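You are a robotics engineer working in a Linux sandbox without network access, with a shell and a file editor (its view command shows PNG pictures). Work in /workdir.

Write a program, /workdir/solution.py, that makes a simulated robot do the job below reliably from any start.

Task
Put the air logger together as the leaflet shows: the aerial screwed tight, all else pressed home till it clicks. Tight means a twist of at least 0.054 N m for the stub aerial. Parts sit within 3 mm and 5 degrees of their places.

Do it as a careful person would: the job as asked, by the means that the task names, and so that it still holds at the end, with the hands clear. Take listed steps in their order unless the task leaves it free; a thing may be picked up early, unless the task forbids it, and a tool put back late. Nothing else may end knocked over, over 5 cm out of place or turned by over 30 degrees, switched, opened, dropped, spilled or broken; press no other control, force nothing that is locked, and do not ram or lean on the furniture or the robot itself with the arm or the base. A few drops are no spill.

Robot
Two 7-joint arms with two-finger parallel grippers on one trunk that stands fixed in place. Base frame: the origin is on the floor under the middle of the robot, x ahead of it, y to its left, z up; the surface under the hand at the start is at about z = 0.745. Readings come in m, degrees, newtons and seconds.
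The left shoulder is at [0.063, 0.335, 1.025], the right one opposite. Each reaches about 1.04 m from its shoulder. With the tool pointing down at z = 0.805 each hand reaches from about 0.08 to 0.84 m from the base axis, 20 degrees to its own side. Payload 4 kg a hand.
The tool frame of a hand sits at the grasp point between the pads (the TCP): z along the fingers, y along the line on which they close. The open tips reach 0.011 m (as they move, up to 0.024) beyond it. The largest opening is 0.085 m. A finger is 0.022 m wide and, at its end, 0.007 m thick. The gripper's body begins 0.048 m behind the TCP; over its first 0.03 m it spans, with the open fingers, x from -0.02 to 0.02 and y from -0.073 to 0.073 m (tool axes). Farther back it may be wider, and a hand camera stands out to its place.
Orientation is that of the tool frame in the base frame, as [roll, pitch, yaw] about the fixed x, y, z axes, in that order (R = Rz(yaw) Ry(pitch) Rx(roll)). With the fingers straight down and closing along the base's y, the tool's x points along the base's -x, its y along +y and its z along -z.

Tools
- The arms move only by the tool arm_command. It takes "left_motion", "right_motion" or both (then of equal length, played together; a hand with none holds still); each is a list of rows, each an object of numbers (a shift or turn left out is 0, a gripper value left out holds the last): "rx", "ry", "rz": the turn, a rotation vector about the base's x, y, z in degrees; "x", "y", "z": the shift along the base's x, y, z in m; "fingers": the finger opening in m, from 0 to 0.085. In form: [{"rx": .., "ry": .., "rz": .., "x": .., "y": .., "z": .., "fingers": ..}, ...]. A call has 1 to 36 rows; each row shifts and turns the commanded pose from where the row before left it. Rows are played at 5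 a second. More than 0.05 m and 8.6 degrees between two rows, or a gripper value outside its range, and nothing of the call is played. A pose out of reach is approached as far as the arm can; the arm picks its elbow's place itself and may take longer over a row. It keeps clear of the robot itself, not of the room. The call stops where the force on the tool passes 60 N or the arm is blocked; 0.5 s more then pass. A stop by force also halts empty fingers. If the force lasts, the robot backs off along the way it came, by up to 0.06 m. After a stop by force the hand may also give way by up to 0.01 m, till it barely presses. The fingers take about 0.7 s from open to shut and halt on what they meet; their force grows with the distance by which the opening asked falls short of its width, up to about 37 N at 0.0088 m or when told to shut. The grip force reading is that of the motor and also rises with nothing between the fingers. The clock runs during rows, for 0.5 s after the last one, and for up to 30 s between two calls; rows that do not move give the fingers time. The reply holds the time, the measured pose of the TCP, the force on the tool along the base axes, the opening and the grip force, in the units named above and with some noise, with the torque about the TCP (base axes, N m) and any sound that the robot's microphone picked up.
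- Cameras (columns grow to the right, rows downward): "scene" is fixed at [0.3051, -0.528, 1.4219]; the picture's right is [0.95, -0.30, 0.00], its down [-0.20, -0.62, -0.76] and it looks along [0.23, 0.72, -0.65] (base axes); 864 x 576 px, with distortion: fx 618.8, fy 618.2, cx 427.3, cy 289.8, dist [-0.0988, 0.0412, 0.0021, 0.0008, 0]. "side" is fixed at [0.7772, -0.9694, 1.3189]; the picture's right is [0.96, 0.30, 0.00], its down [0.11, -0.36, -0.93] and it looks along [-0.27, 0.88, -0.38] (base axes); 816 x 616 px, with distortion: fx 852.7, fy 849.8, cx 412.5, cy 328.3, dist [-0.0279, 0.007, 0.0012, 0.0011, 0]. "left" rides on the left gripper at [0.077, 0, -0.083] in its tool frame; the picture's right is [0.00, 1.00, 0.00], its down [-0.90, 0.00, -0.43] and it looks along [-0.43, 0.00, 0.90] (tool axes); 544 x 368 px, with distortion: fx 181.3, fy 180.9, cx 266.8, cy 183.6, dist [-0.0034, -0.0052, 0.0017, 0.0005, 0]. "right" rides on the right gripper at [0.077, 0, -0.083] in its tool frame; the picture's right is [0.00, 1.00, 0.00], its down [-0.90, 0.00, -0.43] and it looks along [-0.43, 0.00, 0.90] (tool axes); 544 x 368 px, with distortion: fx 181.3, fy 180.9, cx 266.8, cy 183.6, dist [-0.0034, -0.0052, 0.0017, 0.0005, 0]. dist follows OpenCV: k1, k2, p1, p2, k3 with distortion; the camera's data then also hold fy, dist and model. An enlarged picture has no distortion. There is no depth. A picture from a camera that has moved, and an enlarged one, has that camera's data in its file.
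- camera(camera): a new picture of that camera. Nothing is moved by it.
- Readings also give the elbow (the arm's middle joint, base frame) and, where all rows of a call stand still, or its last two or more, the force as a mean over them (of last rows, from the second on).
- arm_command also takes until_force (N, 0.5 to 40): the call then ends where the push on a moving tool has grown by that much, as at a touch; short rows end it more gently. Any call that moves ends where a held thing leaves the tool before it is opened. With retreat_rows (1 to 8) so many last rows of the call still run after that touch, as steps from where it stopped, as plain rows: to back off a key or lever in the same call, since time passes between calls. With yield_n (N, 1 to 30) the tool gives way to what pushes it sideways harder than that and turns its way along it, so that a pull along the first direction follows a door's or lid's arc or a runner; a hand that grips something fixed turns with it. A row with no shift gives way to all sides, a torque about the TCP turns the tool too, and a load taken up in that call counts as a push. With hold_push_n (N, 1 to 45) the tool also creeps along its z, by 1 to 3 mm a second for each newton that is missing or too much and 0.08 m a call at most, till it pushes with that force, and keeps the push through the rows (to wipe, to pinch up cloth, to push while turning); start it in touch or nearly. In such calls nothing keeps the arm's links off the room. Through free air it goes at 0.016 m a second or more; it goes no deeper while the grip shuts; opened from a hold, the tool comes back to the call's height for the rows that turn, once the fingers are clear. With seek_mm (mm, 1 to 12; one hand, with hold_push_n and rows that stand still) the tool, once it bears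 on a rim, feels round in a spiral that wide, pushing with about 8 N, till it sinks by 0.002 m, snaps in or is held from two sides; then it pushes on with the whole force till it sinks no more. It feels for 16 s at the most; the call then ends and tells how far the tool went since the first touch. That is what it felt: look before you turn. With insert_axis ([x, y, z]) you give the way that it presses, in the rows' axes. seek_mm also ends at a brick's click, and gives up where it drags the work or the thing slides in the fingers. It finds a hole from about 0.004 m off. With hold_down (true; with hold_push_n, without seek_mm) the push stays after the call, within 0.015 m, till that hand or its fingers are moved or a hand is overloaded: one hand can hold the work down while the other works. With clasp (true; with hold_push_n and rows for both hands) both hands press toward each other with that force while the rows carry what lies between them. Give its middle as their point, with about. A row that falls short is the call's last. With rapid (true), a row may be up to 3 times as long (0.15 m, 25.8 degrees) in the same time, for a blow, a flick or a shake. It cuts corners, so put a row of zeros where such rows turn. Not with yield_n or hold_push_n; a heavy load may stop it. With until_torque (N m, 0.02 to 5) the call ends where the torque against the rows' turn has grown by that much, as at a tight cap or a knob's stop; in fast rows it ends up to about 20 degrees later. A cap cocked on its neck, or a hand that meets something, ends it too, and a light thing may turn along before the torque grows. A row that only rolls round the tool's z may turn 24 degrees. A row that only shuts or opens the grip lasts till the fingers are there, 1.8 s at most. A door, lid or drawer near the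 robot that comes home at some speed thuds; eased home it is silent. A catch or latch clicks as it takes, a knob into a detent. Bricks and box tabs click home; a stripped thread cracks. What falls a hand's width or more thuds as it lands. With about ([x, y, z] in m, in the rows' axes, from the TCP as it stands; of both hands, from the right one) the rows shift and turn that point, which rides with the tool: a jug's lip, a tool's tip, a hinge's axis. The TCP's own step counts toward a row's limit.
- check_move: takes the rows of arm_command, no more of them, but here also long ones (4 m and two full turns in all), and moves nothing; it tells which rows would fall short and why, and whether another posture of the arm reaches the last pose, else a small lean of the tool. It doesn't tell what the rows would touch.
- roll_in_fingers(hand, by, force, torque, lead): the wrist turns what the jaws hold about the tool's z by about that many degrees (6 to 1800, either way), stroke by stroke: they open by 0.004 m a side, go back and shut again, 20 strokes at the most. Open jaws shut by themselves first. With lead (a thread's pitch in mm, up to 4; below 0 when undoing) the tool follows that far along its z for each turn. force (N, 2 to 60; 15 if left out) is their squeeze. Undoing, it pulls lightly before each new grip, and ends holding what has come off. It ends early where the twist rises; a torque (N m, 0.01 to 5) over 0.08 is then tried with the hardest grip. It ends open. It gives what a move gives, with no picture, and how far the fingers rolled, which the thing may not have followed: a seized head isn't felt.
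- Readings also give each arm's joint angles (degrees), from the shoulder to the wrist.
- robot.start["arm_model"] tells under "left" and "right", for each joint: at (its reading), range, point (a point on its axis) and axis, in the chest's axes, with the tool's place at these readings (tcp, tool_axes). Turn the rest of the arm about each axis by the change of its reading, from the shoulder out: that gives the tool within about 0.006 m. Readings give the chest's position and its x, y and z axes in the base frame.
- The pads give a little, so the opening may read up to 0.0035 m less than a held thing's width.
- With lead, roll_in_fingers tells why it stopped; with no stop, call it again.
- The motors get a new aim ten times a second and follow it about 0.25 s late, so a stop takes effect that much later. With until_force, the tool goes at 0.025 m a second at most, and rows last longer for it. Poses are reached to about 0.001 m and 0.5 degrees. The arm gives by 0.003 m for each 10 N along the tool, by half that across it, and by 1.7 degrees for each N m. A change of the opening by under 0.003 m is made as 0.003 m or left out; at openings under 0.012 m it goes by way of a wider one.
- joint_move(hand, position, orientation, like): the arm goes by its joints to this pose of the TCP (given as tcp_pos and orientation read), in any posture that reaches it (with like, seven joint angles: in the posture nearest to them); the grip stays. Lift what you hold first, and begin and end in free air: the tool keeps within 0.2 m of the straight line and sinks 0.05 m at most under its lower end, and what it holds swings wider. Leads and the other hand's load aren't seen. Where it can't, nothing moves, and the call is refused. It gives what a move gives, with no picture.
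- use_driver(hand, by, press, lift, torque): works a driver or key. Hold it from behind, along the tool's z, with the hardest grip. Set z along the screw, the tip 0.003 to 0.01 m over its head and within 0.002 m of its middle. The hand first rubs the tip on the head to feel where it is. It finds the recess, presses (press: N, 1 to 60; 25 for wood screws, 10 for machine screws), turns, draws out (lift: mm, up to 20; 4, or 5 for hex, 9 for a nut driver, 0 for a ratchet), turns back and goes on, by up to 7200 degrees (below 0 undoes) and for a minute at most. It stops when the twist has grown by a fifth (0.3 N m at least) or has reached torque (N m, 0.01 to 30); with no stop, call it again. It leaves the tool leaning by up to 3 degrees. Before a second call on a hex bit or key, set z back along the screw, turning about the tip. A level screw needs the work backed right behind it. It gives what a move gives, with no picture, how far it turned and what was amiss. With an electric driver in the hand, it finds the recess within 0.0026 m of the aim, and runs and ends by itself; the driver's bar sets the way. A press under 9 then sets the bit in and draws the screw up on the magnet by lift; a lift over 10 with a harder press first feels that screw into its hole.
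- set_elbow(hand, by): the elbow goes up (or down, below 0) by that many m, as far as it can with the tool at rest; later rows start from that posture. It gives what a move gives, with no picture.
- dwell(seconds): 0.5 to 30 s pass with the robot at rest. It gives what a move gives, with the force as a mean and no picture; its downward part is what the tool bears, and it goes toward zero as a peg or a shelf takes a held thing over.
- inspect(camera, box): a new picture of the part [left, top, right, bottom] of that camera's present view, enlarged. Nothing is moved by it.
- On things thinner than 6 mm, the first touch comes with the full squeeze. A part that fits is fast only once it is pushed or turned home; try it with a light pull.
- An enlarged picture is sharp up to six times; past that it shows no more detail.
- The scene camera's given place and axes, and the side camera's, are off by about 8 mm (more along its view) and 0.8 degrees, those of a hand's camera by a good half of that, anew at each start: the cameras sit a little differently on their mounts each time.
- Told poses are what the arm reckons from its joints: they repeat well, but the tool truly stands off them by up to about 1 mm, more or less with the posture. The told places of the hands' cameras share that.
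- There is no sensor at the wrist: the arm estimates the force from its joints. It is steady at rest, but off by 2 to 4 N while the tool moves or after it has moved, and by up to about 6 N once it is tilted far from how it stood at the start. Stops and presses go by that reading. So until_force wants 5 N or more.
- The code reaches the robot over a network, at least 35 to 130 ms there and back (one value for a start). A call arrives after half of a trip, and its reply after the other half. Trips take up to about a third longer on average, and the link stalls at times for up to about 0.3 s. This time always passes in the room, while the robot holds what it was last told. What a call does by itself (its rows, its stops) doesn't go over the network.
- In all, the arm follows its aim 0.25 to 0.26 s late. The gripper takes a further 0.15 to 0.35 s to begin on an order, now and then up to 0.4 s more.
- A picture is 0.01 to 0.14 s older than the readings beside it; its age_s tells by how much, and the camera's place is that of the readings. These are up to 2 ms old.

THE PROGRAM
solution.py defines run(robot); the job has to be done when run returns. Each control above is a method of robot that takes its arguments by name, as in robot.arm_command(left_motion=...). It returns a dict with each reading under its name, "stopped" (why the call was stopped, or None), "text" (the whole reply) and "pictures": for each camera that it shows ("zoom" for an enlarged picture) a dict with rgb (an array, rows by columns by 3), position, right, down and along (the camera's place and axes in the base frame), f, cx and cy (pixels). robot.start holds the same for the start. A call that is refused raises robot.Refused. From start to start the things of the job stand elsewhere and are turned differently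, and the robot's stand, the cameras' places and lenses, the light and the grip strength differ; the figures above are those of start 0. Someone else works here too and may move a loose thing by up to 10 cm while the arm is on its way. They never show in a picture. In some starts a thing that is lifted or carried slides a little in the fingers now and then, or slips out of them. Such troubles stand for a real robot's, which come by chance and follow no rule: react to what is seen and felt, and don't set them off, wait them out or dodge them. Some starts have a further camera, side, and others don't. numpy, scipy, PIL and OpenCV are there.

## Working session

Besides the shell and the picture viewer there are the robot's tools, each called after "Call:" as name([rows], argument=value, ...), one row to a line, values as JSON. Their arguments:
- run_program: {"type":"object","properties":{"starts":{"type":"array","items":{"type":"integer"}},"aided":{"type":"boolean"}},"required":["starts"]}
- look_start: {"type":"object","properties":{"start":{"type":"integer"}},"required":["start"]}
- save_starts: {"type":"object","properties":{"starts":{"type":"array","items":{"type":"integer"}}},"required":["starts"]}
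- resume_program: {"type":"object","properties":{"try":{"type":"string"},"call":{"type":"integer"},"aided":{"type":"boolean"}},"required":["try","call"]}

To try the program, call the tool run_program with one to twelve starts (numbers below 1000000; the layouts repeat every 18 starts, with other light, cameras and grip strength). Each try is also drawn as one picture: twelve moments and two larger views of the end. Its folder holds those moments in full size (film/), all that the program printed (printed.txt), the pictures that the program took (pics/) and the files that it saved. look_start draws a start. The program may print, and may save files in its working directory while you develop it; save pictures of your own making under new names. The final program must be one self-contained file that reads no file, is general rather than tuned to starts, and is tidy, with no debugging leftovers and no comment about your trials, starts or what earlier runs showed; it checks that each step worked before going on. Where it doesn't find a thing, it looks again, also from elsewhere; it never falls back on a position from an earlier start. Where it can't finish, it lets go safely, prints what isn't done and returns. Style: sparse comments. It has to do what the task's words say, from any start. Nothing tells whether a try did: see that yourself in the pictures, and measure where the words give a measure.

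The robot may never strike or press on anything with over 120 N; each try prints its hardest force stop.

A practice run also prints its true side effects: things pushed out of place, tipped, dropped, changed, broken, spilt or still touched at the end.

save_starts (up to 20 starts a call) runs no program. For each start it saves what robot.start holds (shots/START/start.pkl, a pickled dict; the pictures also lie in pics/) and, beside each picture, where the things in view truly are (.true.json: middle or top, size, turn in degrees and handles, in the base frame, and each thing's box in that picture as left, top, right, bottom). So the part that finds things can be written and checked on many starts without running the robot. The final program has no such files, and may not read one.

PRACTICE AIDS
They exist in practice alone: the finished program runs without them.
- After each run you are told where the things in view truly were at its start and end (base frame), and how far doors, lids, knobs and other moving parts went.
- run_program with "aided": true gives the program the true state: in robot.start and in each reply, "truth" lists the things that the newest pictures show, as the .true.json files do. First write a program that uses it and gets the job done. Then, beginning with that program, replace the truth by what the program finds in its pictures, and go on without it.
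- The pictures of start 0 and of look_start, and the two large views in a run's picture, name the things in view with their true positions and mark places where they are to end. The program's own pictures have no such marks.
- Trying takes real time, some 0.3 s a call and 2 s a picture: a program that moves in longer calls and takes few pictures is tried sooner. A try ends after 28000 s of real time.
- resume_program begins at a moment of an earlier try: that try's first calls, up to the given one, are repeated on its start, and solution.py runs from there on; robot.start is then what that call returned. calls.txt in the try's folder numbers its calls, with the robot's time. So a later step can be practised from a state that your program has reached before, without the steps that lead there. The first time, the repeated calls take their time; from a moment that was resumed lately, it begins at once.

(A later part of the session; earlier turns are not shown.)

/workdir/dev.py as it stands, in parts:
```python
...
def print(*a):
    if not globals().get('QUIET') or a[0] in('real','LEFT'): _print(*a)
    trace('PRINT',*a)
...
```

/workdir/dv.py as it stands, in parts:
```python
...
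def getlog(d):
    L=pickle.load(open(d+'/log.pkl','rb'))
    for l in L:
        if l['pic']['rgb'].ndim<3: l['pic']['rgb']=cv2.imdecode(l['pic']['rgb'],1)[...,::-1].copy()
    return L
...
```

```bash
cd /workdir; cat src/g_hands.py
```

```text
# ---------------------------------------------------------------- picking up and putting down

GAP = 14.0
CARRY = TABLE + 57
STILL = (0.02, 0.3, 0.02, 0.02, 0.02, 0.1)
SUNK = (0.02, 0.3, 5.0, 0.02, 0.02, 0.1)
SWUNG = (3.0, 0.3, 5.0, 0.02, 8.0, 0.1)
BITE = 5.0
SLIDE = 30.0
DROP = pose(z=3)
LEANS = (0, 20, -20, 35, 50, -40, 90, -90, 140, -130, 180)
NEXT_LEAN = {180: 140, 140: 50, 90: 50, -90: -40, -130: -40}


def span(part, yaw):
    """The part's width between fingers that are turned by this angle."""
    return 2 * part.shape.high[0] if part.period == 180 and yaw % 180 else part.width


def grip_on(part, yaw, lean=0.0):
    """The tool's pose in the part's frame; a hand that leans far takes the cover by its end."""
    x, reach = 0.0, fingertip(span(part, yaw))
    if part is COVER and 20 < abs(lean) < 180:
        x = -64 * np.sign(lean) * math.cos(math.radians(yaw))
    if abs(lean) > 35:
        waist = {AERIAL: 22, COVER: 13}.get(part, 9)
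        return pointing((x, 0, waist), yaw, lean) @ pose(z=BITE - reach)
    tips = max(part.tips, 2 + 11 * math.sin(math.radians(abs(lean))))
    return pointing((x, 0, tips), yaw, lean) @ pose(z=-reach)


def stance_after(part, yaw, lean):
    """How a grip can set the part down, with the hand leaning no more than the bench allows."""
    pitch = 90 * math.ceil((lean - 50) / 90) if lean != -40 else 0
    return grounded(part.shape, pose(ry=-90 if lean == -130 else pitch) @ pose(rz=-yaw))


def clear_grip(part, yaw, lean, T):
    """The grip, slid till the pads clear the bench here and on setting down; None if too little holds."""
    pads = np.vstack([pad.points for pad in hand_shape(round(span(part, yaw))).solids[:2]])
    grip, options = grip_on(part, yaw, lean), []
    tools = T @ grip, DROP @ stance_after(part, yaw, lean) @ grip
    for slide in sorted(range(-8, 9), key=abs):
        back = max(0.0, *((apply(tool, pads + [slide, 0, 0])[:, 2].min() - TABLE - 1.8) / tool[2, 2]
                          for tool in tools))
        options.append((min(BITE - back, 11 - abs(slide)), grip @ pose(x=slide, z=-back)))
    bite, grip = max(options, key=lambda option: option[0])
    return grip if bite > 1 else None


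class Hands(Bench):
    def awkwardness(self, arm, T, opening, but, play=12):
        """How badly the hand fits in at a pose; None if the arm can't take it."""
        hand, cost = hand_shape(round(opening)), 0.0
        points, wrist = apply(T, hand.points), apply(T, arm.wrist)
        outmost = max(points[:, 1].max(), wrist[1] + arm.LINK_RADIUS) + max(0.0, -90 * T[1, 2])
        if points[:, 2].min() < TABLE + 0.5 or outmost > self.room.wall - 4 \
                or arm.short_by(T) > -6 or wrist[0] < 190:
            return None
        hover = T @ pose(z=-90)
        hover[2, 3] = max(hover[2, 3], self.room.top + 40)
        for place in (T, arm.drawn_in(hover)) if T[2, 2] > -0.98 else [T]:
            joints = next(arm.postures(place, arm.joints, play), None)
            if joints is None:
                return None
            cost += (max(0.0, 300 - wrist[0]) / 5 + max(0.0, joints[3] - 115)) * (1 + T[2, 2])
        for shape, place in self.things(but):
            if norm((place - T)[:2, 3]) < 220 + shape.radius:
                clearance = hand.distance(apply(inverse(T) @ place, shape.skin)).min()
                cost += max(0.0, 12 - clearance) ** 2
        across = max(0.0, -arm.side * wrist[1] - 0.6 * wrist[0])
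        cost += 70 * sum(user is arm and norm(twist(inverse(tried) @ T)) < 35
                         for user, tried in self.failed)
        return cost + across + self.room.overstep(points)

    def grasps(self, arm, part, lean=0, step=None):
        """Costs, turns and poses of the tool on a part for picking it up."""
        T = self.spots[part]
        outward = heading(T[:3, 3] - arm.shoulder)
        for yaw in range(0, 360, step or min(part.period, 180) or 15):
            tool = T @ grip_on(part, yaw, lean)
            if tool[2, 2] > -0.55 or abs(tool[2, 1]) > 0.55:
                continue
            grip = clear_grip(part, yaw, lean, T)
            cost = None if grip is None else self.awkwardness(arm, T @ grip, span(part, yaw) + GAP, part)
            if cost is not None:
                cost += abs(wrap(heading(tool[:, 0]) - outward)) / 30 + 100 * abs(tool[2, 1]) * (not part.period)
                yield cost, yaw, grip

    def aloft(self, T, height):
        """The pose raised till the hand and its load are over a height."""
        return pose(z=max(0.0, height - self.arm.bulk(T)[:, 2].min())) @ T

    def headroom(self, path, margin, but=None):
        """By how much a path has to be raised for the hand and its load to clear the things."""
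        arm, lift = self.arm, 0
        bodies = [(hand_shape(round(arm.opening)), pose()), (arm.held.shape, arm.hold)]
        for shape, place in self.things(but):
            skin = apply(place, shape.skin)
            for T in path:
                while lift < 90 and norm((place - T)[:2, 3]) < 220 + shape.radius and any(
                        body.distance(apply(inverse(pose(z=lift) @ T @ hold), skin)).min() < margin
                        for body, hold in bodies):
                    lift += 5
        return lift

    def carry(self, goal):
        """Takes the load to over a pose, no higher than the things on the way call for."""
        arm = self.arm
        self.rise(arm, self.aloft(arm.aim, CARRY)[2, 3])
        goal = self.aloft(goal, CARRY)
        stops = [arm.joints] + [joints for _, joints in arm.route(goal, self.room)]
        path = [T for leg in zip(stops, stops[1:]) for T, _, _ in arm.sweep(*leg, 25)]
        lift = max([self.headroom(path, 18)] + [(self.aloft(T, TABLE + 30) - T)[2, 3] for T in path])
        trace("carry", lift, len(stops))
        self.rise(arm, arm.tool[2, 3] + lift)
        arm.travel(pose(z=lift) @ goal, self.room)

    def reach_for(self, arm, part, grip, width):
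        """Shuts the fingers on a thing; False if the arm can't go there."""
        standoff = fingertip(width) - apply(inverse(grip), self.shape(part).points)[:, 2].min() + 12
        try:
            self.use(arm)
            self.calibrate()
            self.rise(arm)
            self.failed.append((arm, self.spots[part] @ grip))
            over = self.spots[part] @ grip @ pose(z=-standoff - 40)
            arm.travel(self.aloft(over, self.room.top + 15), self.room)
        except Blocked:
            return False
        arm.go(self.recheck(part, 15) @ grip @ pose(z=-standoff), opening=width + GAP)
        if arm.move(self.recheck(part, 6) @ grip, step=5, until_force=12):
            self.forget(*set(self.spots) - {HOLDER, BASE})
            raise Trouble("the fingers met something")
        arm.heard = ""
        arm.fingers(0)
        if abs(arm.opening - width) > 2.5:
            arm.fingers(width + GAP)
            self.forget(part)
            raise Trouble("the grip missed")
        self.failed.pop()
        return True

    def pick(self, arm, part, grip, width):
        """Takes a part up; False if the arm can't go there."""
        if not self.reach_for(arm, part, grip, width):
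            return False
        T = self.spots[part]
        view = self.look(part, T, 6)
        local = inverse(arm.tool) @ T
        centred = arm.tool @ pose(y=-apply(local, part.shape.middle)[1]) @ local
        fit = refine(part.shape, [view], centred)
        arm.held, arm.hold = part, inverse(arm.tool) @ (fit.T if fit.score > FAINT else centred)
        trace("grip", round(fit.score, 2), twist(grip @ arm.hold), dev_true(part, fit.T))
        self.stance = pose(z=TABLE)
        del self.spots[part]
        arm.go(pose(z=20) @ arm.aim, step=8, rest=0)
        return True

    def regauge(self):
        """Measures how the part now sits in the fingers; False if it is not made out."""
        arm, shape = self.arm, self.arm.held.shape
        view = arm.look(around(shape, arm.tool @ arm.hold, 12))
        pads = pose(z=fingertip(round(arm.opening)) - 5)
        frame, hold = arm.tool @ pads, inverse(pads) @ arm.hold
        fits = [(refine(shape, [view], frame @ hold, sigma, frame), bonus)
                for sigma, bonus in ((STILL, 0.28), (SUNK, 0.18), (SWUNG, 0.0))]
        if max(fit.score for fit, _ in fits) < 0.65:
            fits += [(refine(shape, [view], frame @ pose(z=sunk, ry=swung) @ hold, SWUNG, frame), -0.04)
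                     for sunk in (0, 4, 8) for swung in (-20, -10, 0, 10, 20)]
        fit = max(fits, key=lambda pair: pair[0].score + pair[1])[0]
        trace("regauge", *[(round(f.score, 2), twist(inverse(frame) @ f.T @ inverse(hold))[[0, 1, 2, 4]].round(2).tolist()) for f in [f for f, _ in fits[:3]] + [fit]], dev_true(arm.held, fit.T))
        if fit.score > FAINT:
            arm.hold = inverse(arm.tool) @ fit.T
        return any(fit.score > FAINT for fit, _ in fits)

    def free_spots(self, part):
        """Clear places among the things, where both arms reach; the best first."""
        near = min(x for x, _ in self.ground)
        hull = ConvexHull([*self.ground, (near, -100), (near, self.room.wall - 130)])
        spots = GRID[::10, ::10, :2].reshape(-1, 2)
        spots = spots[(spots @ hull.equations[:, :2].T + hull.equations[:, 2]).max(axis=1) < 0]
        points = level(spots, TABLE + 3)
        clear = np.min([shape.distance(apply(inverse(T), points)) for shape, T in self.things()], axis=0)
        reach = np.max([np.linalg.norm(spots - arm.shoulder[:2], axis=1) for arm in self.arms], axis=0)
        cost = np.maximum(part.shape.radius + 55 - clear, 0) + np.maximum(reach - 600, 0)
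        return spots[np.argsort(cost + reach / 50)]

    def put_down(self, later=None):
        """Sets the held part on a clear spot of the bench, with room for a later grip."""
        arm, part, options = self.arm, self.arm.held, []
        for rank, xy in enumerate(self.free_spots(part)[:52:4]):
            for yaw in range(0, 360, 30):
                T = pose(*xy, rz=yaw) @ self.stance
                costs = [self.awkwardness(arm, DROP @ T @ grip, arm.opening + GAP, None)
                         for grip in (inverse(arm.hold), later) if grip is not None]
                if None not in costs:
                    skin = apply(T, part.shape.skin)
                    clear = min((shape.distance(apply(inverse(place), skin)).min()
                                 for shape, place in self.things()), default=30)
                    options.append((sum(costs) + rank + max(0.0, 30 - clear) ** 2, T))
        for cost, T in sorted(options, key=lambda option: option[0])[:6]:
            trace("put_down", cost, twist(T))
            try:
                self.carry(T @ inverse(arm.hold))
            except Blocked:
                continue
            arm.go(pose(z=12) @ T @ inverse(arm.hold))
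            self.regauge()
            arm.go(pose(z=8) @ T @ inverse(arm.hold))
            self.release()
            return self.note(part, T)
        raise Trouble("no clear spot to put it down")

    def release(self):
        """Lowers the load till it bears, and lets go."""
        arm = self.arm
        arm.lower(arm.bulk(arm.aim)[:, 2].min() - TABLE + 15, 5, step=2)
        arm.go(pose(z=0.3) @ arm.tool)
        self.let_go()

    def let_go(self, gap=GAP):
        arm = self.arm
        nearest = apply(arm.hold, arm.held.shape.points)[:, 2].min()
        arm.held = None
        arm.fingers(arm.opening + gap)
        arm.go(arm.aim @ pose(z=min(-40, nearest - 35)), step=15)

    def handy(self):
        return sorted(self.arms, key=lambda arm: arm is not self.arm)

    def shift(self, part, limit):
        """Moves a part to where both arms reach it, and turns it toward upright on the way."""
        for lean, arm in product(LEANS, self.handy()):
            grasps = self.grasps(arm, part, lean, 90 if part.period == 180 else None)
            cost, yaw, grip = min(grasps, key=lambda grasp: grasp[0], default=(limit, 0, None))
            if cost < limit and self.pick(arm, part, grip, span(part, yaw)):
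                trace("shift", arm.hand, lean, yaw, cost, part.name)
                self.stance = stance_after(part, yaw, lean)
                later = NEXT_LEAN.get(lean)
                self.put_down(later and clear_grip(part, yaw, later, self.stance))
                return True
        return False

    def make_room(self, part):
        """Moves away what lies nearest to a part."""
        skin = apply(self.spots[part], part.shape.skin)
        gaps = {other: self.shape(other).distance(apply(inverse(T), skin)).min()
                for other, T in self.spots.items() if other not in (part, HOLDER, AERIAL)}
        return any(self.slide_base(skin) if other is BASE else self.shift(other, 60)
                   for other in sorted(gaps, key=gaps.get) if gaps[other] < 30)

    def slide_base(self, points):
        """Takes the logger by its sides and slides it a little away from points on the bench."""
        T, shape = self.spots[BASE], self.shape(BASE)
        if points[:, 2].min() > TABLE + 2:
            return False
        others = np.vstack([apply(place, thing.skin) for thing, place in self.things(BASE)])

        def clearance(shift):
            place = pose(*shift) @ T
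            spare = min(shape.distance(apply(inverse(place), others)).min() - 4,
                        self.room.wall - 60 - apply(place, shape.points)[:, 1].max(),
                        self.room.far - apply(place, shape.points)[:, 0].max())
            return min(shape.distance(apply(inverse(place), points)).min(), 4 * spare)

        shift = max(circle(SLIDE, count=16), key=clearance)
        tips, plans = 14 if COVER in self.fitted else 1.8, []
        for arm, x, yaw in product(self.arms, (0, -35, 35, -65, 65), (0, 180)):
            grip = pointing((x, 0, tips + fingertip(COVER.width)), yaw)
            cost = self.awkwardness(arm, T @ grip, COVER.width + GAP, BASE)
            if cost is not None and arm.short_by(pose(*shift) @ T @ grip) < 0:
                plans.append((cost + 20 * (arm is not self.arm), arm, grip))
        cost, arm, grip = min(plans, key=lambda plan: plan[0], default=(FREE, None, None))
        trace("slide_base", shift, clearance(shift), cost)
        if cost > 100 or clearance(shift) < clearance((0, 0)) + 8 \
                or not self.reach_for(arm, BASE, grip, COVER.width):
            return False
        arm.move(pose(*shift) @ arm.aim, step=5, until_force=25)
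        self.note(BASE, resting(arm.tool @ inverse(grip)))
        arm.fingers(COVER.width + GAP)
        self.rise(arm)
        self.recheck(BASE, 15)
        return True
```

```bash
cd /workdir; cat src/f_bench.py; cat src/b_models.py
```

```text
# ---------------------------------------------------------------- knowing where things are

LOOKOUTS = [(380, 250), (570, 250), (570, 0), (380, 0)]
SURE, LIKELY, FAINT = 0.68, 0.55, 0.42
FALL = 45.0


def around(shape, T, margin):
    low, high = shape.low - [margin, margin, 0], shape.high + [margin, margin, 0]
    return apply(T, block(*zip(low, high)))


class Bench:
    """The arms, and what their cameras have shown of the things on the bench."""

    def __init__(self, robot):
        self.arms = [Arm(robot, "left"), Arm(robot, "right")]
        self.arm, self.room = None, Room()
        self.spots, self.fitted, self.ground = {}, (), []
        self.fallen, self.stance, self.failed = {}, None, []

    def shape(self, part):
        if part is COVER and 45 < tilt(self.spots.get(part, pose())) < 135:
            return SHADED_COVER
        return logger(self.fitted) if part is BASE else part.shape

    def things(self, but=None):
        return [(self.shape(part), T) for part, T in self.spots.items() if part is not but]

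    def note(self, part, T):
        self.spots[part] = T
        self.ground.append(T[:2, 3])
        points = np.vstack([apply(place, shape.points) for shape, place in self.things()])
        self.room.far = max(self.room.far, points[:, 0].max() + 8)
        self.room.right = max(self.room.right, 45 - points[:, 1].min())
        self.room.top = max(HEADROOM, points[:, 2].max() + 10)

    def forget(self, *parts):
        for part in parts:
            T, holder = self.spots.pop(part, None), self.spots.get(HOLDER)
            if part is AERIAL and T is not None and holder is not None and norm((T - holder)[:2, 3]) < 4:
                del self.spots[HOLDER]

    def use(self, arm):
        """Parks the other arm."""
        if arm is not self.arm:
            for other in self.arms:
                if other is not arm:
                    self.rise(other)
                    other.travel(pointing((240, 390 * other.side, 1060), 0), self.room)
            self.arm = arm

    def rise(self, arm, height=None):
        lift = (height or self.room.top + 55) - arm.tool[2, 3]
        if lift > 4:
            goal = pose(z=lift) @ arm.aim
            try:
                arm.go(arm.drawn_in(goal), step=35, rest=0)
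            except Short:
                arm.go(arm.drawn_in(pointing(goal[:3, 3], heading(goal[:, 0]))), rest=0)

    def look(self, part, T, margin, others=()):
        """A picture of a thing, with all else that may hide it."""
        arm, points = self.arm, around(self.shape(part), T, margin)
        if arm.tool[2, 3] < TABLE + 100:
            local = apply(inverse(arm.tool), points)
            local[:, 0] = np.maximum(local[:, 0], min(-30, local[:, 0].max() - 135))
            points = apply(arm.tool, local)
        return arm.look(points, [*self.things(but=part), *arm.burden(), *others])

    def survey(self):
        """Finds all things whose place is not known, the base first."""
        for part, xy in self.fallen.items():
            if part in self.missing() and xy is not None:
                self.locate(part, [xy])
                self.fallen[part] = None
        for again, (yaw, shift) in enumerate(((0, 0), (-25, -45), (25, 35))):
            if not self.missing():
                return
            lookouts = [pointing((x + shift, y - shift / 2, TABLE + 295), yaw) for x, y in LOOKOUTS]
            charts = self.charts(lookouts)
            if BASE not in self.spots:
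                self.discover(BASE, charts, lookouts)
            if BASE not in self.spots:
                continue
            if not self.arm.calibrated:
                self.calibrate()
                charts = self.charts(lookouts)
            if self.arm.side > 0 and (wall := wall_beside([chart.view for chart in charts[:2]])):
                self.room.wall = wall - 3
            for part in self.missing():
                if part is AERIAL:
                    self.discover_perched(charts, lookouts)
                if part not in self.spots and part not in self.fallen:
                    self.discover(part, charts, lookouts)
            for part in self.missing():
                if again or part in self.fallen:
                    found = candidates(part.shape, [part], charts, self.things(BASE), 5)
                    found.sort(key=lambda spot: max(0.0, spot[0][0] - self.room.far) / 60 - math.log(spot[2]))
                    spots = [xy for xy, _, _ in found[:2]]
                    spots += [apply(self.spots[BASE], (x, 0, 0))[:2] for x in (-50, 50) if again == 1]
                    self.locate(part, spots)
        if self.missing():
            raise Trouble("not found: " + ", ".join(part.name for part in self.missing()))

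    def charts(self, lookouts):
        self.rise(self.arm)
        charts = []
        for lookout in lookouts:
            self.arm.travel(lookout, self.room)
            charts.append(Chart(self.arm.look(None, self.arm.burden())))
        return charts

    def missing(self):
        return [part for part in (BASE, COVER, AERIAL, BATTERY, DUST, CAP, DISPLAY, KNOB, GAS)
                if part not in (*self.spots, *self.fitted, self.arm.held)]

    def locate(self, part, spots):
        """Notes where a part lies, by the best of its fits near these spots."""
        best = Fit(None, SURE if part is COVER else LIKELY)
        for xy in spots:
            best = max(best, self.examine(part, xy), key=lambda fit: fit.score)
            if best.score > SURE:
                break
        if best.T is not None:
            self.note(part, best.T)

    def examine(self, part, xy):
        """Looks from three sides for a part that may have fallen near a spot."""
        arm, shape, views = self.arm, part.shape, []
        self.rise(arm)
        space = apply(pose(*xy, TABLE + 20), circle(FALL + shape.radius) @ np.eye(2, 3))
        for yaw in heading(xy - arm.shoulder[:2]) + np.array([-115, 0, 115]):
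            T = pointing((*xy, self.room.top + 70), yaw) @ pose(x=35)
            with suppress(Blocked):
                arm.travel(self.room.confine(T, arm.bulk(T)), self.room, play=3)
                views.append(arm.look(space))
        if len(views) < 2:
            return Fit(None, 0.0)
        fit = match_fallen(part, views, xy, self.things())
        trace("examine", part.name, xy, round(fit.score, 2), twist(fit.T), "tilt %.0f" % tilt(fit.T), dev_true(part, fit.T))
        if fit.score < LIKELY:
            return fit
        T = fit.T
        for view in views:
            view.blockers += self.things()
        if part.mark and upended(part, views, T):
            T = refine(shape, views, spun(T, shape.middle, 180 * T[:3, 1]), LOOSE).T
            trace("upended", tilt(T))
        if not part.period:
            T = T @ pose(rz=heading(T[2]))
        if tilt(T) < 6 and T[2, 3] < TABLE + (8 if part is AERIAL else 2):
            T = refine(shape, views, resting(T, 6 * (T[2, 3] > TABLE + 3))).T
        elif apply(T, shape.points)[:, 2].min() < TABLE + 1.5:
            T = grounded(shape, T)
        return Fit(T, fit.score)

    def discover(self, part, charts, lookouts):
        shape, colours = self.shape(part), [part]
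        if part is BASE:
            colours = [COVER] if COVER in self.fitted else [BASE, *self.fitted]
        spots = candidates(shape, colours, charts, self.things(), 4)
        if part is HOLDER:
            shape = PERCHED
        yaws = turns(shape, part.period)
        if part.period == 360:
            yaws = turns(shape, 360, within=12)
            yaws = np.r_[yaws, yaws + 180]
        for xy, yaw, _ in spots:
            guess = pose(*xy, TABLE, rz=yaw)
            for lookout in sorted(lookouts, key=lambda T: self.remoteness(T, xy))[:2]:
                self.arm.travel(lookout, self.room)
                view = self.arm.look(around(shape, guess, 28), self.things() + self.arm.burden())
                fit = match(shape, view, guess, yaws, 25, not self.arm.calibrated)
                trace("discover", part.name, xy, round(fit.score, 2), twist(fit.T))
                if fit.score > (LIKELY if part is BASE else SURE):
                    return self.note(part, fit.T)
                if fit.score < 0.45:
                    break

    def discover_perched(self, charts, lookouts):
        """Finds the aerial's holder, and looks from aside whether the aerial stands on it."""
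        if HOLDER not in self.spots:
            self.discover(HOLDER, charts, lookouts)
        if HOLDER not in self.spots:
            return
        T = self.spots[HOLDER] @ pose(z=6)
        for lookout in sorted(lookouts, key=lambda L: abs(norm((L @ self.arm.mount - T)[:2, 3]) - 170))[:3]:
            self.arm.travel(lookout, self.room)
            fit = refine(AERIAL.shape, [self.look(AERIAL, T, 25)], T)
            trace("perched", round(fit.score, 2), twist(inverse(T) @ fit.T))
            if fit.score > LIKELY:
                return self.note(AERIAL, T)

    def recheck(self, part, radius, others=()):
        """Measures a thing again from where the hand is; forgets it if it has gone."""
        T, shape = self.spots[part], self.shape(part)
        view = self.look(part, T, radius + 4, others)
        fit = refine(shape, [view], T)
        if fit.score < SURE + 0.1 or norm((fit.T - T)[:3, 3]) > 2:
            yaws = turns(shape, part.period if tilt(T) < 20 else 360, 12)
            other = match(shape, view, T, yaws, radius)
            fit = max(fit, other, key=lambda fit: fit.score)
        trace("recheck", part.name, round(fit.score, 2), twist(fit.T), twist(inverse(T) @ fit.T)[[0, 1, 5]], dev_true(part, fit.T))
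        shift = norm((fit.T - T)[:3, 3])
        if fit.score > (FAINT if shift < 1.5 else LIKELY):
            self.note(part, fit.T)
        elif fit.score < 0.35 or shift > 4 or part is BASE:
            self.forget(part)
            raise Trouble(f"the {part.name} is not where it was")
        return self.spots[part]

    def remoteness(self, lookout, xy):
        here = self.arm.at(lookout)
        return norm(xy - lookout[:2, 3]) - 70 * here

    def calibrate(self):
        """Finds how the camera sits on the hand, from views of the base from four sides."""
        arm, shape = self.arm, self.shape(BASE)
        for _ in range(0 if arm.calibrated else 3):
            guess = resting(self.spots[BASE])
            outward, seen = heading(guess[:3, 3] - arm.shoulder), []
            self.rise(arm)
            for yaw, height in ((-120, 215), (-40, 145), (40, 215), (120, 145)):
                arm.travel(pointing(apply(guess, (0, 0, height)), outward + yaw), self.room, play=3)
                view = self.look(BASE, guess, 25)
                fit = match(shape, view, guess, [-2, 0, 2], 25, rough=True)
                fit = refine(shape, [view], fit.T, ROUGH)
                trace("calib view", round(fit.score, 2), twist(fit.T))
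                if fit.score > LIKELY:
                    seen.append((view.camera, fit))
            if len(seen) < 4:
                continue
            correction, T, misfit = hand_eye(seen, shape.middle)
            trace("calib", twist(correction), twist(T), misfit)
            if misfit < 1.0:
                arm.mount, arm.calibrated = arm.mount @ correction, True
                self.note(BASE, resting(T))
                return
        if not arm.calibrated:
            self.forget(BASE)
            raise Trouble("the hand's camera could not be calibrated")


def hand_eye(seen, middle):
    """The camera's correction and the thing's pose that agree best with all the views."""
    centre = pose(*middle)
    start = resting(seen[0][1].T)
    slack = np.diag(np.square([0.3, 0.3, 0.4, 0.06, 0.06, 0.1]))
    weights = [np.linalg.inv(np.linalg.cholesky(fit.spread + slack)) for _, fit in seen]

    def gaps(x):
        T = start @ pose(*x[6:]) @ centre
        shown = [camera @ pose(*x[:6]) @ inverse(camera) @ fit.T @ centre for camera, fit in seen]
        return [np.r_[S[:3, 3] - T[:3, 3], twist(S @ inverse(T))[3:]] for S in shown]

    def errors(x):
        priors = x / [6, 6, 8, 0.6, 0.6, 0.6, FREE, FREE, 0.1, 0.05, 0.05, FREE]
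        return np.concatenate([priors, *(w @ gap for w, gap in zip(weights, gaps(x)))])

    x = least_squares(errors, np.zeros(12)).x
    return pose(*x[:6]), start @ pose(*x[6:]), max(norm(gap[:2]) for gap in gaps(x))
# ---------------------------------------------------------------- the kit

@dataclass(eq=False)
class Part:
    name: str
    shape: Shape
    period: float           # the turn after which it looks the same; 0 if round
    seat: tuple = None      # where its foot ends up on the base
    width: float = 0.0      # between the fingers
    tips: float = 0.0       # height of the fingertips over its foot
    entry: float = 0.0      # height over the seat at which it can first touch
    inside: float = 0.0     # height over the seat below which it has surely entered
    rim: np.ndarray = None  # outside of its socket
    mark: str = None        # the end that bears a dark label, fan or bore


def socket(outside, inside, chamfer, x):
    pads = [Line(oblong(1.56, 5.2, x + 3 * k), BOARD, GOLD) for k in (-1.5, -0.5, 0.5, 1.5)]
    return [Line(outside, RIM, ON_BOARD, BOARD), Line(inside, BOARD, IN_RIM, RIM - chamfer), *pads]


def box_socket(length, width, x):
    return socket(oblong(length + 4.6, width + 4.6, x), oblong(length + 0.4, width + 0.4, x), 0.5, x)


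def cover_shape(wall, hole):
    slots = [oblong(1.5, 19.3, 51 + 4 * k, 0.6) for k in (-1.5, -0.5, 0.5, 1.5)]
    holes = [circle(3.85, -78), circle(10.25, -18), circle(4, 72), oblong(27.8, 21.7, 22, 1.2)]
    return Shape(Shell(prism(oblong(180.1, 58.1, 0, 4.1), 0, 28), wall),
                 Line(oblong(174, 52, 0, 1), 0, hole),
                 *[Line(curve, z, hole) for curve in holes + slots for z in (28, 26)])


BOARD, SEAT, RIM = 7.0, 7.6, 10.5
BASE = Part("base", Shape(
    Solid(prism(oblong(180, 58, 0, 4), 0, 5)), Line(oblong(164, 50, 0, 3), BOARD, GREEN),
    *box_socket(26, 42, -55), *box_socket(36, 36, -18), *box_socket(32, 26, 22),
    *socket(circle(11, 53), circle(8.75, 53), 0, 53),
    Solid(lathe([(2.8, BOARD), (2.8, 39.1), (1.8, 40.1)], -78), ANY),
    Solid(lathe([(3, BOARD), (3, 44), (2, 45)], 72), ANY),
    Solid(prism(oblong(11.8, 11.8, 72), BOARD, 14.3), ANY)), 360)
BATTERY = Part("battery", Shape(Solid(rounded_box(26, 41.9, 16.85, 2), YELLOW)),
               180, (-55, 0, SEAT), 42, 7, 3, 2.4, oblong(30.6, 46.6, -55), "top")
DUST = Part("dust sensor", Shape(
    Solid(rounded_box(35.85, 35.85, 16.1, 0.9), BLUE), Line(circle(11), 16.1, ORANGE)),
    90, (-18, 0, SEAT), 36, 7, 3, 2.4, oblong(40.6, 40.6, -18), "top")
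DISPLAY = Part("display", Shape(
    Solid(rounded_box(32, 26, 21.3, 0.9), RED), Solid(prism(oblong(30, 23.9), 21.3, 23.2), ANY)),
    180, (22, 0, SEAT), 26, 8, 3, 2.4, oblong(36.6, 30.6, 22))
GAS = Part("gas sensor", Shape(
    Solid(lathe([(7.9, 0), (8.5, 0.6), (8.5, 6)]), ORANGE), Line(circle(8.2), 6, BLUE),
    Solid(lathe([(8.2, 6), (8.2, 13.5), (6.5, 18.1)]), ANY),
    Line(circle(6.5), 18.1, ANY), Line(circle(5.5), 18.1, ANY)),
    0, (53, 0, SEAT), 16.4, 7, 3, 2.4, circle(11, 53))
COVER = Part("cover", cover_shape(LIGHT, DARK), 360, (0, 0, 6), 58, 8, 40, 4.5)
CAP = Part("inlet cap", Shape(
    Solid(lathe([(13.45, 6), (13.45, 14.7), (12, 16.1)]), TEAL), Line(circle(12), 16.1, ANY),
    Solid(lathe([(9, 0), (10, 1), (10, 6)]), ANY), Line(circle(9), 0, ANY)), 0, (-18, 0, 28.4), 27, 7.5, 6, 4)
KNOB = Part("menu knob", Shape(Solid(lathe([(9.95, 0), (9.95, 14.3), (9.4, 15.5)]), DARK)),
            0, (72, 0, 35), 19.6, 4, 11, 6, mark="foot")
AERIAL = Part("aerial", Shape(
    Solid(lathe([(6.9, 0), (6.9, 12)]), ANY),
    Solid(lathe([(6.2, 12), (6.2, 30.5), (4, 75.5), (2.5, 77.8)]), DARK)),
    0, (-78, 0, 35), 12.4, 14, 6, 4.6)
HOLDER = Part("aerial holder", Shape(
    Solid(prism(oblong(50, 50), 0, 4)), Line(oblong(49.4, 49.4, 0, 1), 4.7, LIGHT),
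    Solid(prism(circle(2.5), 4, 14))), 90)
PERCHED = Shape(*HOLDER.shape.pieces, *AERIAL.shape.moved((0, 0, 6)))
SHADED_COVER = cover_shape(ANY, ANY)

MODULES = [BATTERY, DUST, DISPLAY, GAS]
STEPS = MODULES + [COVER, CAP, KNOB, AERIAL]


@lru_cache(None)
def logger(fitted):
    """The base with these parts on it."""
    pieces = list(BASE.shape.pieces)
    for part in fitted:
        pieces += part.shape.moved(part.seat)
        if part.rim is not None:
            pieces.append(Solid(prism(part.rim, BOARD, RIM)))
    return Shape(*pieces)


# ---------------------------------------------------------------- the hand, in its tool frame

def fingertip(opening):
    """How far the tips reach beyond the TCP; the fingers swing on parallel links."""
    return math.sqrt(57.15 ** 2 - (opening / 2 - 5.5) ** 2) - 32.85


def block(x, y, z):
    return np.array([(a, b, c) for a in x for b in y for c in z], float)


PALM = [Solid(block((-38, 38), (-38, 38), (-62, -140))),
        Solid(block((-66, -30), (-24, 24), (-62, -115))),
        Solid(block((40, 102), (-24, 24), (-92, -190))),
        Solid(np.vstack([block([88], (-24, 24), [-60]), block((58, 102), (-24, 24), [-80])]))]


@lru_cache(None)
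def hand_shape(opening, palm=True):
    tip, inner = fingertip(opening), opening / 2
    pad = np.vstack([block((-11, 11), (inner, inner + 7.5), [tip]),
                     block((-11, 11), (inner, inner + 8.5), [tip - 38])])
    finger = np.vstack([block((-9, 9), (inner + 7, inner + 10), [tip - 8]),
                        block((-13.5, 13.5), (inner + 7, inner + 16), [tip - 28]),
                        block((-13.5, 13.5), (inner + 2, inner + 31), [tip - 48])])
    links = np.vstack([block((-19.5, 19.5), (inner + 1, inner + 24), [tip - 38]),
                       block((-19.5, 19.5), (inner - 2, inner + 31), [tip - 52]),
                       block((-19.5, 19.5), (8, 64 + opening / 10), (-62, -92))])
    sides = [Solid(p * [1, side, 1]) for p in (pad, finger, links) for side in (1, -1)]
    return Shape(*sides, *(PALM if palm else PALM[:2]))


def pointing(position, yaw, lean=0.0):
    """Fingers down, the camera standing out toward `yaw`; a lean lifts the camera."""
    T = pose(*position, rz=yaw) @ pose(ry=-lean)
    return T @ np.diag([1.0, -1.0, -1.0, 1.0])
```

```bash
cd /workdir; ls runs/031*1008* ; cut -c1-260 runs/031_start1008/trace.txt | tail -70
```

```text
calls.txt
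film
film.png
log.pkl
pics
printed.txt
solution.py
trace.txt
  [147] 243s examine/travel l [478.9 165.1 909.4] [180.0, -0.1, -133.0] o=8.1 F=[1.8, 0.5, -0.2]  q=[ 33  28  17  98 -10  56 121]  
  [149] 249s examine/travel l [536.5 180.3 910.4] [-180.0, 0.0, -17.9] o=8.1 F=[0.4, 1.0, -1.5]  q=[ 30  33  20  88 -12  61  11]  
  [151] 256s examine/travel l [498.7 225.6 909.7] [179.9, 0.2, 97.0] o=8.1 F=[1.2, 0.3, -0.7]  q=[ 28  28  22  98 -12  56 -99]  
fallen (0.67, 38) (0.66, 38) (0.44, 89) (0.42, 89) (0.41, 167) (0.4, 159) (0.36, 147) (0.35, 147)
examine gas sensor [502.5 191.2] 0.78 [505.58 185.05 757.17 -31.74 -21.35  -9.75] tilt 38 
PRINT gas sensor: no hand can get at it
  [153] 266s back_off/fingers l [498.7 225.5 909.8] [179.8, 0.2, 96.9] o=16.0 F=[1.2, 0.3, -0.6]    
  [154] 271s charts/travel l [ 380.6  249.7 1040.1] [179.9, -0.2, -0.1] o=16.0 F=[1.1, -0.4, -1.5]  q=[ 28   4  15 104  -1  72 -12]  
  [156] 274s charts/travel l [ 570.3  250.2 1040.1] [179.9, 0.0, 0.0] o=16.0 F=[1.3, 1.3, -0.1]  q=[19 30 19 69 -9 83 -2]  
  [158] 276s charts/travel l [ 570.3   -0.8 1040. ] [179.9, 0.0, 0.1] o=16.0 F=[1.9, 0.4, -0.1]  q=[ 40  45  20  42 -14  95 -27]  
  [160] 279s charts/travel l [ 380.6   -0.1 1040.8] [-180.0, 0.0, 0.2] o=16.0 F=[1.3, 1.0, 0.4]  q=[ 60  22  21  82  -8  78 -39]  
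wall 544.0 0.0974733829498291
  [162] 288s examine/travel l [493.4 169.6 910.3] [179.9, -0.1, -131.8] o=16.0 F=[-0.3, 1.0, 1.5]  q=[ 32  29  17  96 -10  57 121]  
  [164] 294s examine/travel l [549.7 185.7 910.2] [179.8, 0.0, -16.9] o=16.0 F=[0.8, 0.6, -0.3]  q=[ 29  35  21  86 -14  62  12]  
  [166] 300s examine/travel l [511.4 230.4 909.8] [179.9, 0.1, 98.0] o=16.0 F=[0.9, 1.5, 0.3]  q=[  26   29   21   96  -12   57 -100]  
fallen (0.73, 38) (0.72, 38) (0.71, 38) (0.43, 170) (0.4, 150) (0.37, 162) (0.35, 150) (0.32, 150)
examine gas sensor [516. 196.] 0.79 [505.59 184.82 756.99 -32.69 -19.84  -5.58] tilt 38 
PRINT gas sensor: no hand can get at it
  [168] 312s back_off/fingers l [511.4 230.4 909.8] [179.9, 0.1, 98.0] o=24.1 F=[1.0, 1.3, 0.3]    
  [169] 317s charts/travel l [ 380.5  249.9 1040.1] [180.0, 0.1, 0.0] o=24.1 F=[0.9, 0.9, 0.2]  q=[ 28   4  16 104  -1  72 -12]  
  [171] 320s charts/travel l [ 570.7  250.  1039.6] [180.0, 0.1, 0.2] o=24.1 F=[0.0, 0.3, -0.4]  q=[20 30 19 69 -9 83 -2]  
  [173] 322s charts/travel l [ 570.4   -0.6 1040.2] [179.9, 0.0, 0.3] o=24.1 F=[1.5, 2.0, -0.2]  q=[ 40  45  20  42 -14  95 -27]  
  [175] 324s charts/travel l [ 380.     0.2 1039.9] [-180.0, 0.0, -0.2] o=24.1 F=[0.7, 1.0, 0.6]  q=[ 60  22  21  82  -8  78 -38]  
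wall 544.0 0.09949078559875488
  [177] 334s examine/travel l [491.  169.7 910. ] [179.9, -0.1, -132.0] o=24.1 F=[0.5, 2.1, 0.6]  q=[ 32  29  17  96 -10  57 121]  
  [179] 340s examine/travel l [547.  185.7 910.3] [-180.0, -0.1, -17.1] o=24.1 F=[2.0, 0.9, -0.4]  q=[ 29  35  21  86 -14  62  12]  
  [181] 346s examine/travel l [509.4 230.7 909.8] [180.0, 0.0, 97.9] o=24.1 F=[1.7, 0.5, 0.5]  q=[ 26  29  21  96 -12  57 -99]  
fallen (0.71, 39) (0.7, 39) (0.7, 39) (0.39, 165) (0.38, 151) (0.38, 166) (0.38, 15) (0.35, 150)
examine gas sensor [514. 196.] 0.8 [505.57 184.69 757.46 -35.41 -15.35   9.7 ] tilt 39 
PRINT gas sensor: no hand can get at it
  [183] 356s back_off/fingers l [509.5 230.7 910. ] [179.9, 0.0, 97.8] o=32.0 F=[1.7, 0.6, 0.5]    
  [184] 362s charts/travel l [ 380.1  249.8 1039.6] [179.7, 0.1, 0.2] o=32.0 F=[1.5, 1.5, 0.2]  q=[ 28   4  16 104  -2  72 -12]  
  [186] 364s charts/travel l [ 570.9  250.1 1040.3] [-180.0, 0.0, 0.0] o=32.0 F=[1.6, 0.4, 0.8]  q=[19 30 19 69 -9 83 -2]  
  [188] 366s charts/travel l [ 570.4   -0.5 1039.8] [-179.8, 0.0, 0.0] o=32.0 F=[0.9, 1.6, 0.0]  q=[ 40  45  20  42 -14  95 -27]  
  [190] 369s charts/travel l [ 380.4   -0.1 1039.9] [179.8, -0.2, 0.1] o=32.0 F=[1.5, 0.1, -0.3]  q=[ 60  21  20  82  -8  78 -39]  
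wall 544.0 0.09697813987731933
  [192] 378s examine/travel l [490.4 170.2 910. ] [179.9, -0.1, -132.1] o=32.0 F=[1.3, 2.5, -0.6]  q=[ 32  29  18  96 -10  57 121]  
  [194] 384s examine/travel l [547.6 185.5 910.1] [179.9, 0.1, -17.1] o=32.0 F=[0.9, 0.5, -0.3]  q=[ 29  35  21  86 -13  62  12]  
  [196] 391s examine/travel l [509.8 230.7 910. ] [179.9, 0.1, 98.0] o=32.0 F=[0.6, 1.1, -0.3]  q=[ 26  29  21  96 -12  57 -99]  
fallen (0.59, 39) (0.58, 39) (0.58, 38) (0.4, 168) (0.36, 18) (0.35, 151) (0.34, 162) (0.33, 152)
examine gas sensor [514. 196.] 0.79 [505.55 184.78 757.44 -38.9   27.67 123.06] tilt 39 
PRINT gas sensor: no hand can get at it
  [198] 400s back_off/fingers l [509.8 230.6 909.9] [179.9, 0.1, 98.0] o=40.0 F=[0.7, 1.0, -0.3]    
  [199] 405s charts/travel l [ 379.9  250.  1039.5] [-179.9, 0.0, 0.1] o=40.0 F=[0.9, 0.6, 0.8]  q=[ 29   4  17 104  -1  72 -12]  
  [201] 407s charts/travel l [ 571.   250.1 1039.7] [-179.9, 0.0, 0.1] o=40.0 F=[1.0, -0.1, -0.9]  q=[19 30 18 69 -9 83 -2]  
  [203] 410s charts/travel l [ 569.9   -0.4 1039.7] [-179.9, 0.0, 0.2] o=40.0 F=[0.5, 0.9, 0.6]  q=[ 40  45  20  42 -14  95 -27]  
  [205] 412s charts/travel l [ 380.2   -0.4 1040. ] [179.9, -0.1, 0.3] o=40.0 F=[2.2, 1.3, -0.2]  q=[ 60  22  21  82  -8  78 -39]  
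wall 544.0 0.09598422050476074
  [207] 421s examine/travel l [490.8 170.2 910.1] [179.9, -0.1, -132.0] o=40.0 F=[1.8, 0.2, 0.0]  q=[ 32  29  18  96 -10  57 121]  
  [209] 428s examine/travel l [547.7 185.6 909.5] [-180.0, -0.1, -17.2] o=40.0 F=[0.7, 1.1, 0.0]  q=[ 29  35  21  86 -13  62  12]  
  [211] 434s examine/travel l [509.2 230.4 910. ] [179.9, -0.1, 97.8] o=40.0 F=[1.3, 0.7, -0.5]  q=[  26   29   20   96  -12   57 -100]  
fallen (0.59, 39) (0.58, 39) (0.58, 39) (0.55, 37) (0.43, 169) (0.38, 163) (0.37, 91) (0.35, 151)
examine gas sensor [514. 196.] 0.77 [505.54 184.76 757.17 -33.54 -15.28   6.38] tilt 37 
PRINT gas sensor: no hand can get at it
  [213] 445s back_off/fingers l [509.2 230.4 909.9] [-180.0, -0.1, 97.8] o=48.0 F=[1.4, 0.5, -0.5]    
  [214] 450s charts/travel l [ 380.4  249.7 1039.7] [179.9, -0.2, -0.1] o=48.0 F=[0.7, 0.5, 0.1]  q=[ 31   4  19 104  -1  72 -12]  
  [216] 453s charts/travel l [ 570.6  249.7 1039.8] [-180.0, 0.0, -0.1] o=48.0 F=[1.1, 1.4, 0.0]  q=[ 20  30  20  69 -10  83  -1]  
  [218] 456s charts/travel l [ 570.2    0.  1040.1] [-179.9, 0.0, 0.1] o=48.0 F=[2.5, 0.9, -0.9]  q=[ 40  45  20  42 -14  95 -26]  
  [220] 459s charts/travel l [ 380.3   -0.4 1040.2] [-180.0, -0.1, 0.2] o=48.0 F=[1.6, 2.1, 0.1]  q=[ 60  22  21  82  -8  78 -39]  
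wall 544.0 0.0971789836883545
  [222] 468s examine/travel l [490.9 170.2 910.5] [-180.0, -0.1, -131.8] o=48.0 F=[-0.1, 1.5, 0.1]  q=[ 32  29  18  96 -10  57 121]  
  [224] 474s examine/travel l [548.  185.5 909.6] [179.8, 0.0, -17.3] o=48.0 F=[1.2, 2.2, -0.9]  q=[ 29  35  20  86 -13  62  12]  
  [226] 481s examine/travel l [509.6 230.3 909.9] [179.9, -0.1, 97.9] o=48.0 F=[1.9, 1.0, 0.4]  q=[  26   29   20   96  -11   57 -100]  
fallen (0.74, 38) (0.74, 38) (0.74, 38) (0.44, 169) (0.38, 150) (0.37, 18) (0.36, 101) (0.35, 169)
examine gas sensor [514. 196.] 0.8 [505.61 184.85 757.14 -38.12  28.27 124.01] tilt 38 
PRINT gas sensor: no hand can get at it
  [228] 491s back_off/fingers l [509.6 230.3 909.7] [179.9, -0.1, 97.9] o=56.0 F=[1.9, 1.2, 0.4]    
  [229] 492s withdraw/rise l [509.3 231.  965.5] [179.8, 0.0, 97.9] o=56.0 F=[1.6, 0.6, -0.1]    
PRINT Not fitted: gas sensor, cover, inlet cap, menu knob, aerial
PRINT real 578 cpu 87 pictures 95
```

```bash
cd /workdir; cut -c1-220 runs/031_start1008/trace.txt | sed -n '/DONE display/,/examine gas/p' | head -60; ls runs/031_start1008/pics | tail -80 | head -30; cat dv.py
```

```text
DONE display ['snap'] 0.93 height [-0.    0.43 -0.01] 
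plan left -18.760518879956283 315
  [127] 209s reach_for/rise l [529.  207.5 894.6] [180.0, -0.1, 30.6] o=34.1 F=[1.7, 1.6, -0.4]    
  [128] 214s reach_for/travel l [688.1 233.4 877.6] [179.9, 0.2, -46.2] o=34.1 F=[1.1, 0.1, -0.3]  q=[ 16  53  19  54 -15  74  46]  
recheck gas sensor 0.86 [687.95 232.48 745.     0.    -0.    -1.83] [ 0.05 -0.96 -0.45] 
  [130] 216s pick/reach_for l [687.9 232.3 798.8] [-180.0, 0.1, -46.7] o=30.8 F=[-0.5, 1.7, 1.4]    
recheck gas sensor 0.84 [687.91 232.45 745.     0.     0.    -1.78] [-0.04 -0.03  0.05] 
  [132] 218s pick/reach_for l [688.6 232.5 776. ] [-180.0, 0.1, -46.7] o=30.8 F=[0.9, 0.6, 1.3] {'until_force': 12}   
  [133] 219s reach_for/fingers l [688.6 232.5 776. ] [-180.0, 0.1, -46.7] o=16.4 F=[0.7, 0.4, 1.6]    
grip 0.93 [-0.19  0.33  0.24 -0.07 -0.07  0.97] 
  [135] 220s take/pick l [688.2 232.6 796.9] [-179.9, 0.1, -46.7] o=16.4 F=[0.0, 0.7, -0.3]    
  [136] 221s carry/rise l [688.2 232.8 832.5] [-180.0, 0.1, -46.7] o=16.4 F=[0.6, -0.2, -0.9]    
carry 0 2
  [137] 226s carry/travel l [531.6 143.5 833.1] [179.8, -0.1, 30.7] o=16.4 F=[1.3, 1.4, -0.5]  q=[ 33  40  20  92 -16  50 -38]  
recheck base 0.86 [ 547.16  218.35  745.      0.     -0.   -149.02] [0.43 0.04 0.09] 
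regauge (0.96, [-0.04, 0.01, -0.03, 0.0]) (0.97, [-0.0, 0.02, -0.18, -0.0]) (0.96, [-0.15, 0.02, -0.01, -0.17]) (0.96, [-0.04, 0.01, -0.03, 0.0]) 
come_in 0.0
  [140] 228s land/come_in l [530.9 143.  792.9] [-179.9, 0.1, 31.1] o=16.4 F=[0.3, 0.7, -0.3]    
  [141] 229s land/come_in l [503.1 191.3 798.6] [179.9, -0.1, 31.1] o=0.0 F=[-0.9, 1.2, 9.4]    
recheck base 0.74 [ 547.14  218.38  745.      0.     -0.   -149.05] [ 0.   -0.05 -0.03] 
regauge (0.0, [-0.0, 0.0, -0.0, 0.0]) (0.0, [-0.0, 0.0, -0.0, 0.0]) (0.0, [-0.0, 0.0, -0.0, 0.0]) (0.0, [-0.0, 0.0, -0.0, 0.0]) 
put_down 0.0 [360.  20. 745.   0.   0.   0.]
  [144] 232s carry/rise l [502.5 191.2 803. ] [180.0, 0.0, 31.1] o=0.0 F=[0.0, 0.5, -0.3]   STOP stopped in row 1 (left hand): the held thing left the tool; the commanded pose is now the measured one 
PRINT gas sensor: it slipped out of the fingers
  [145] 233s back_off/fingers l [502.4 191.1 802.8] [-179.9, 0.1, 31.1] o=8.1 F=[0.4, 0.4, -0.5]    
  [146] 234s back_off/rise l [501.7 190.9 895.9] [180.0, 0.0, 31.1] o=8.1 F=[1.0, 0.8, -0.7]    
  [147] 243s examine/travel l [478.9 165.1 909.4] [180.0, -0.1, -133.0] o=8.1 F=[1.8, 0.5, -0.2]  q=[ 33  28  17  98 -10  56 121]  
  [149] 249s examine/travel l [536.5 180.3 910.4] [-180.0, 0.0, -17.9] o=8.1 F=[0.4, 1.0, -1.5]  q=[ 30  33  20  88 -12  61  11]  
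  [151] 256s examine/travel l [498.7 225.6 909.7] [179.9, 0.2, 97.0] o=8.1 F=[1.2, 0.3, -0.7]  q=[ 28  28  22  98 -12  56 -99]  
fallen (0.67, 38) (0.66, 38) (0.44, 89) (0.42, 89) (0.41, 167) (0.4, 159) (0.36, 147) (0.35, 147)
examine gas sensor [502.5 191.2] 0.78 [505.58 185.05 757.17 -31.74 -21.35  -9.75] tilt 38 
168_zoom.json
168_zoom.png
169_zoom.json
169_zoom.png
175_zoom.json
175_zoom.png
177_zoom.json
177_zoom.png
179_zoom.json
179_zoom.png
183_zoom.json
183_zoom.png
185_zoom.json
185_zoom.png
187_zoom.json
187_zoom.png
189_zoom.json
189_zoom.png
192_zoom.json
192_zoom.png
194_zoom.json
194_zoom.png
196_zoom.json
196_zoom.png
200_zoom.json
200_zoom.png
202_zoom.json
202_zoom.png
204_zoom.json
204_zoom.png
import sys,glob,pickle,os; sys.path.insert(0,'/workdir')
from tools import montage, load, truth
for f in sorted(glob.glob('/workdir/src/[a-z]_*.py')): exec(compile(open(f).read(),f,'exec'))
trace=print
np.set_printoptions(precision=2,suppress=True,linewidth=220)
def getlog(d):
    L=pickle.load(open(d+'/log.pkl','rb'))
    for l in L:
        if l['pic']['rgb'].ndim<3: l['pic']['rgb']=cv2.imdecode(l['pic']['rgb'],1)[...,::-1].copy()
    return L
def toolT(l):
    h=l['hand']; return placed(l['read'][h+'_tcp_pos'],Rotation.from_euler('xyz',l['read'][h+'_orientation'],degrees=True))
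def viewof(l,others=()):
    return View(l['pic'],l['camera'],[(hand_shape(round(l['read'][l['hand']+'_opening']*1000),palm=False),toolT(l)),*others])
def bright(im): return (255*(im/225.).clip(0,1)**0.7).astype(np.uint8)
def shown(l,which=-1):
    im=bright(l['pic']['rgb']); last={}
    for f in l['fits']:
        if f['size'] not in last or which==-1 or f['score']>last[f['size']]['score']: last[f['size']]=f
    for f in last.values():
        for (u,v),h in zip(f['uv'].astype(float),f['hit']): cv2.circle(im,(int(round(u)),int(round(v))),1,(0,255,0) if h else (255,0,0),-1)
    t=f"{l['n']} {'/'.join(l['who'][-2:])} "+' '.join('%.2f'%f['score'] for f in last.values())
    cv2.putText(im,t,(3,16),0,0.55,(0,0,0),3); cv2.putText(im,t,(3,16),0,0.55,(255,255,0),1)
    return im
def draw(l,v,S,f,txt=''):
    img=bright(l['pic']['rgb']); P,n,t,_=v.outline(S,f.T)
    if len(P):
        uv=v.project(P)[0]; o,s=v.edges(uv,n,t,4); hit=((abs(o)<max(1.2,.2/v.scale(P.mean(0))))&(s>1.5*v.floor)).any(1)
        for (a,b),h in zip(uv,hit): cv2.circle(img,(int(round(a)),int(round(b))),1,(0,255,0) if h else (255,0,0),-1)
    cv2.putText(img,'%d %.2f %s'%(l['n'],f.score,txt),(3,16),0,0.55,(255,255,0),1)
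    return img
SURVEYS={int(d.split('start')[1]):d for d in glob.glob('/workdir/runs/009_*')+glob.glob('/workdir/runs/010_*')}
NAMES={'logger base':BASE,'battery pack':BATTERY,'dust sensor':DUST,'display module':DISPLAY,'gas sensor':GAS,'logger cover':COVER,'inlet cap':CAP,'menu knob':KNOB,'stub aerial':AERIAL}
if __name__=='__main__':
    L=getlog(glob.glob('/workdir/runs/'+sys.argv[1]+'*')[0]); a=sys.argv[2:]
    want=[]
    for x in a:
        if '-' in x: p,q=x.split('-'); want+=range(int(p),int(q)+1)
        else: want.append(int(x))
    ims=[shown(l) for l in L if l['n'] in want]; n=len(ims)
    montage(ims,2 if n<=4 else 3 if n<=9 else 4 if n<=16 else 5,'/workdir/pics/m.png',1 if n<=4 else 0.85 if n<=9 else 0.7 if n<=16 else 0.56)
```

```bash
cd /workdir; python - <<'E'
from dv import *
L=getlog('runs/031_start1008')
print([(l['n'],l['who'][-2:]) for l in L if 136<=l['n']<=153])
E
python dv.py 031_start1008 138-153
```

```text
[(138, ['look', 'look']), (139, ['regauge', 'look']), (142, ['look', 'look']), (143, ['regauge', 'look']), (148, ['examine', 'look']), (150, ['examine', 'look']), (152, ['examine', 'look'])]
```

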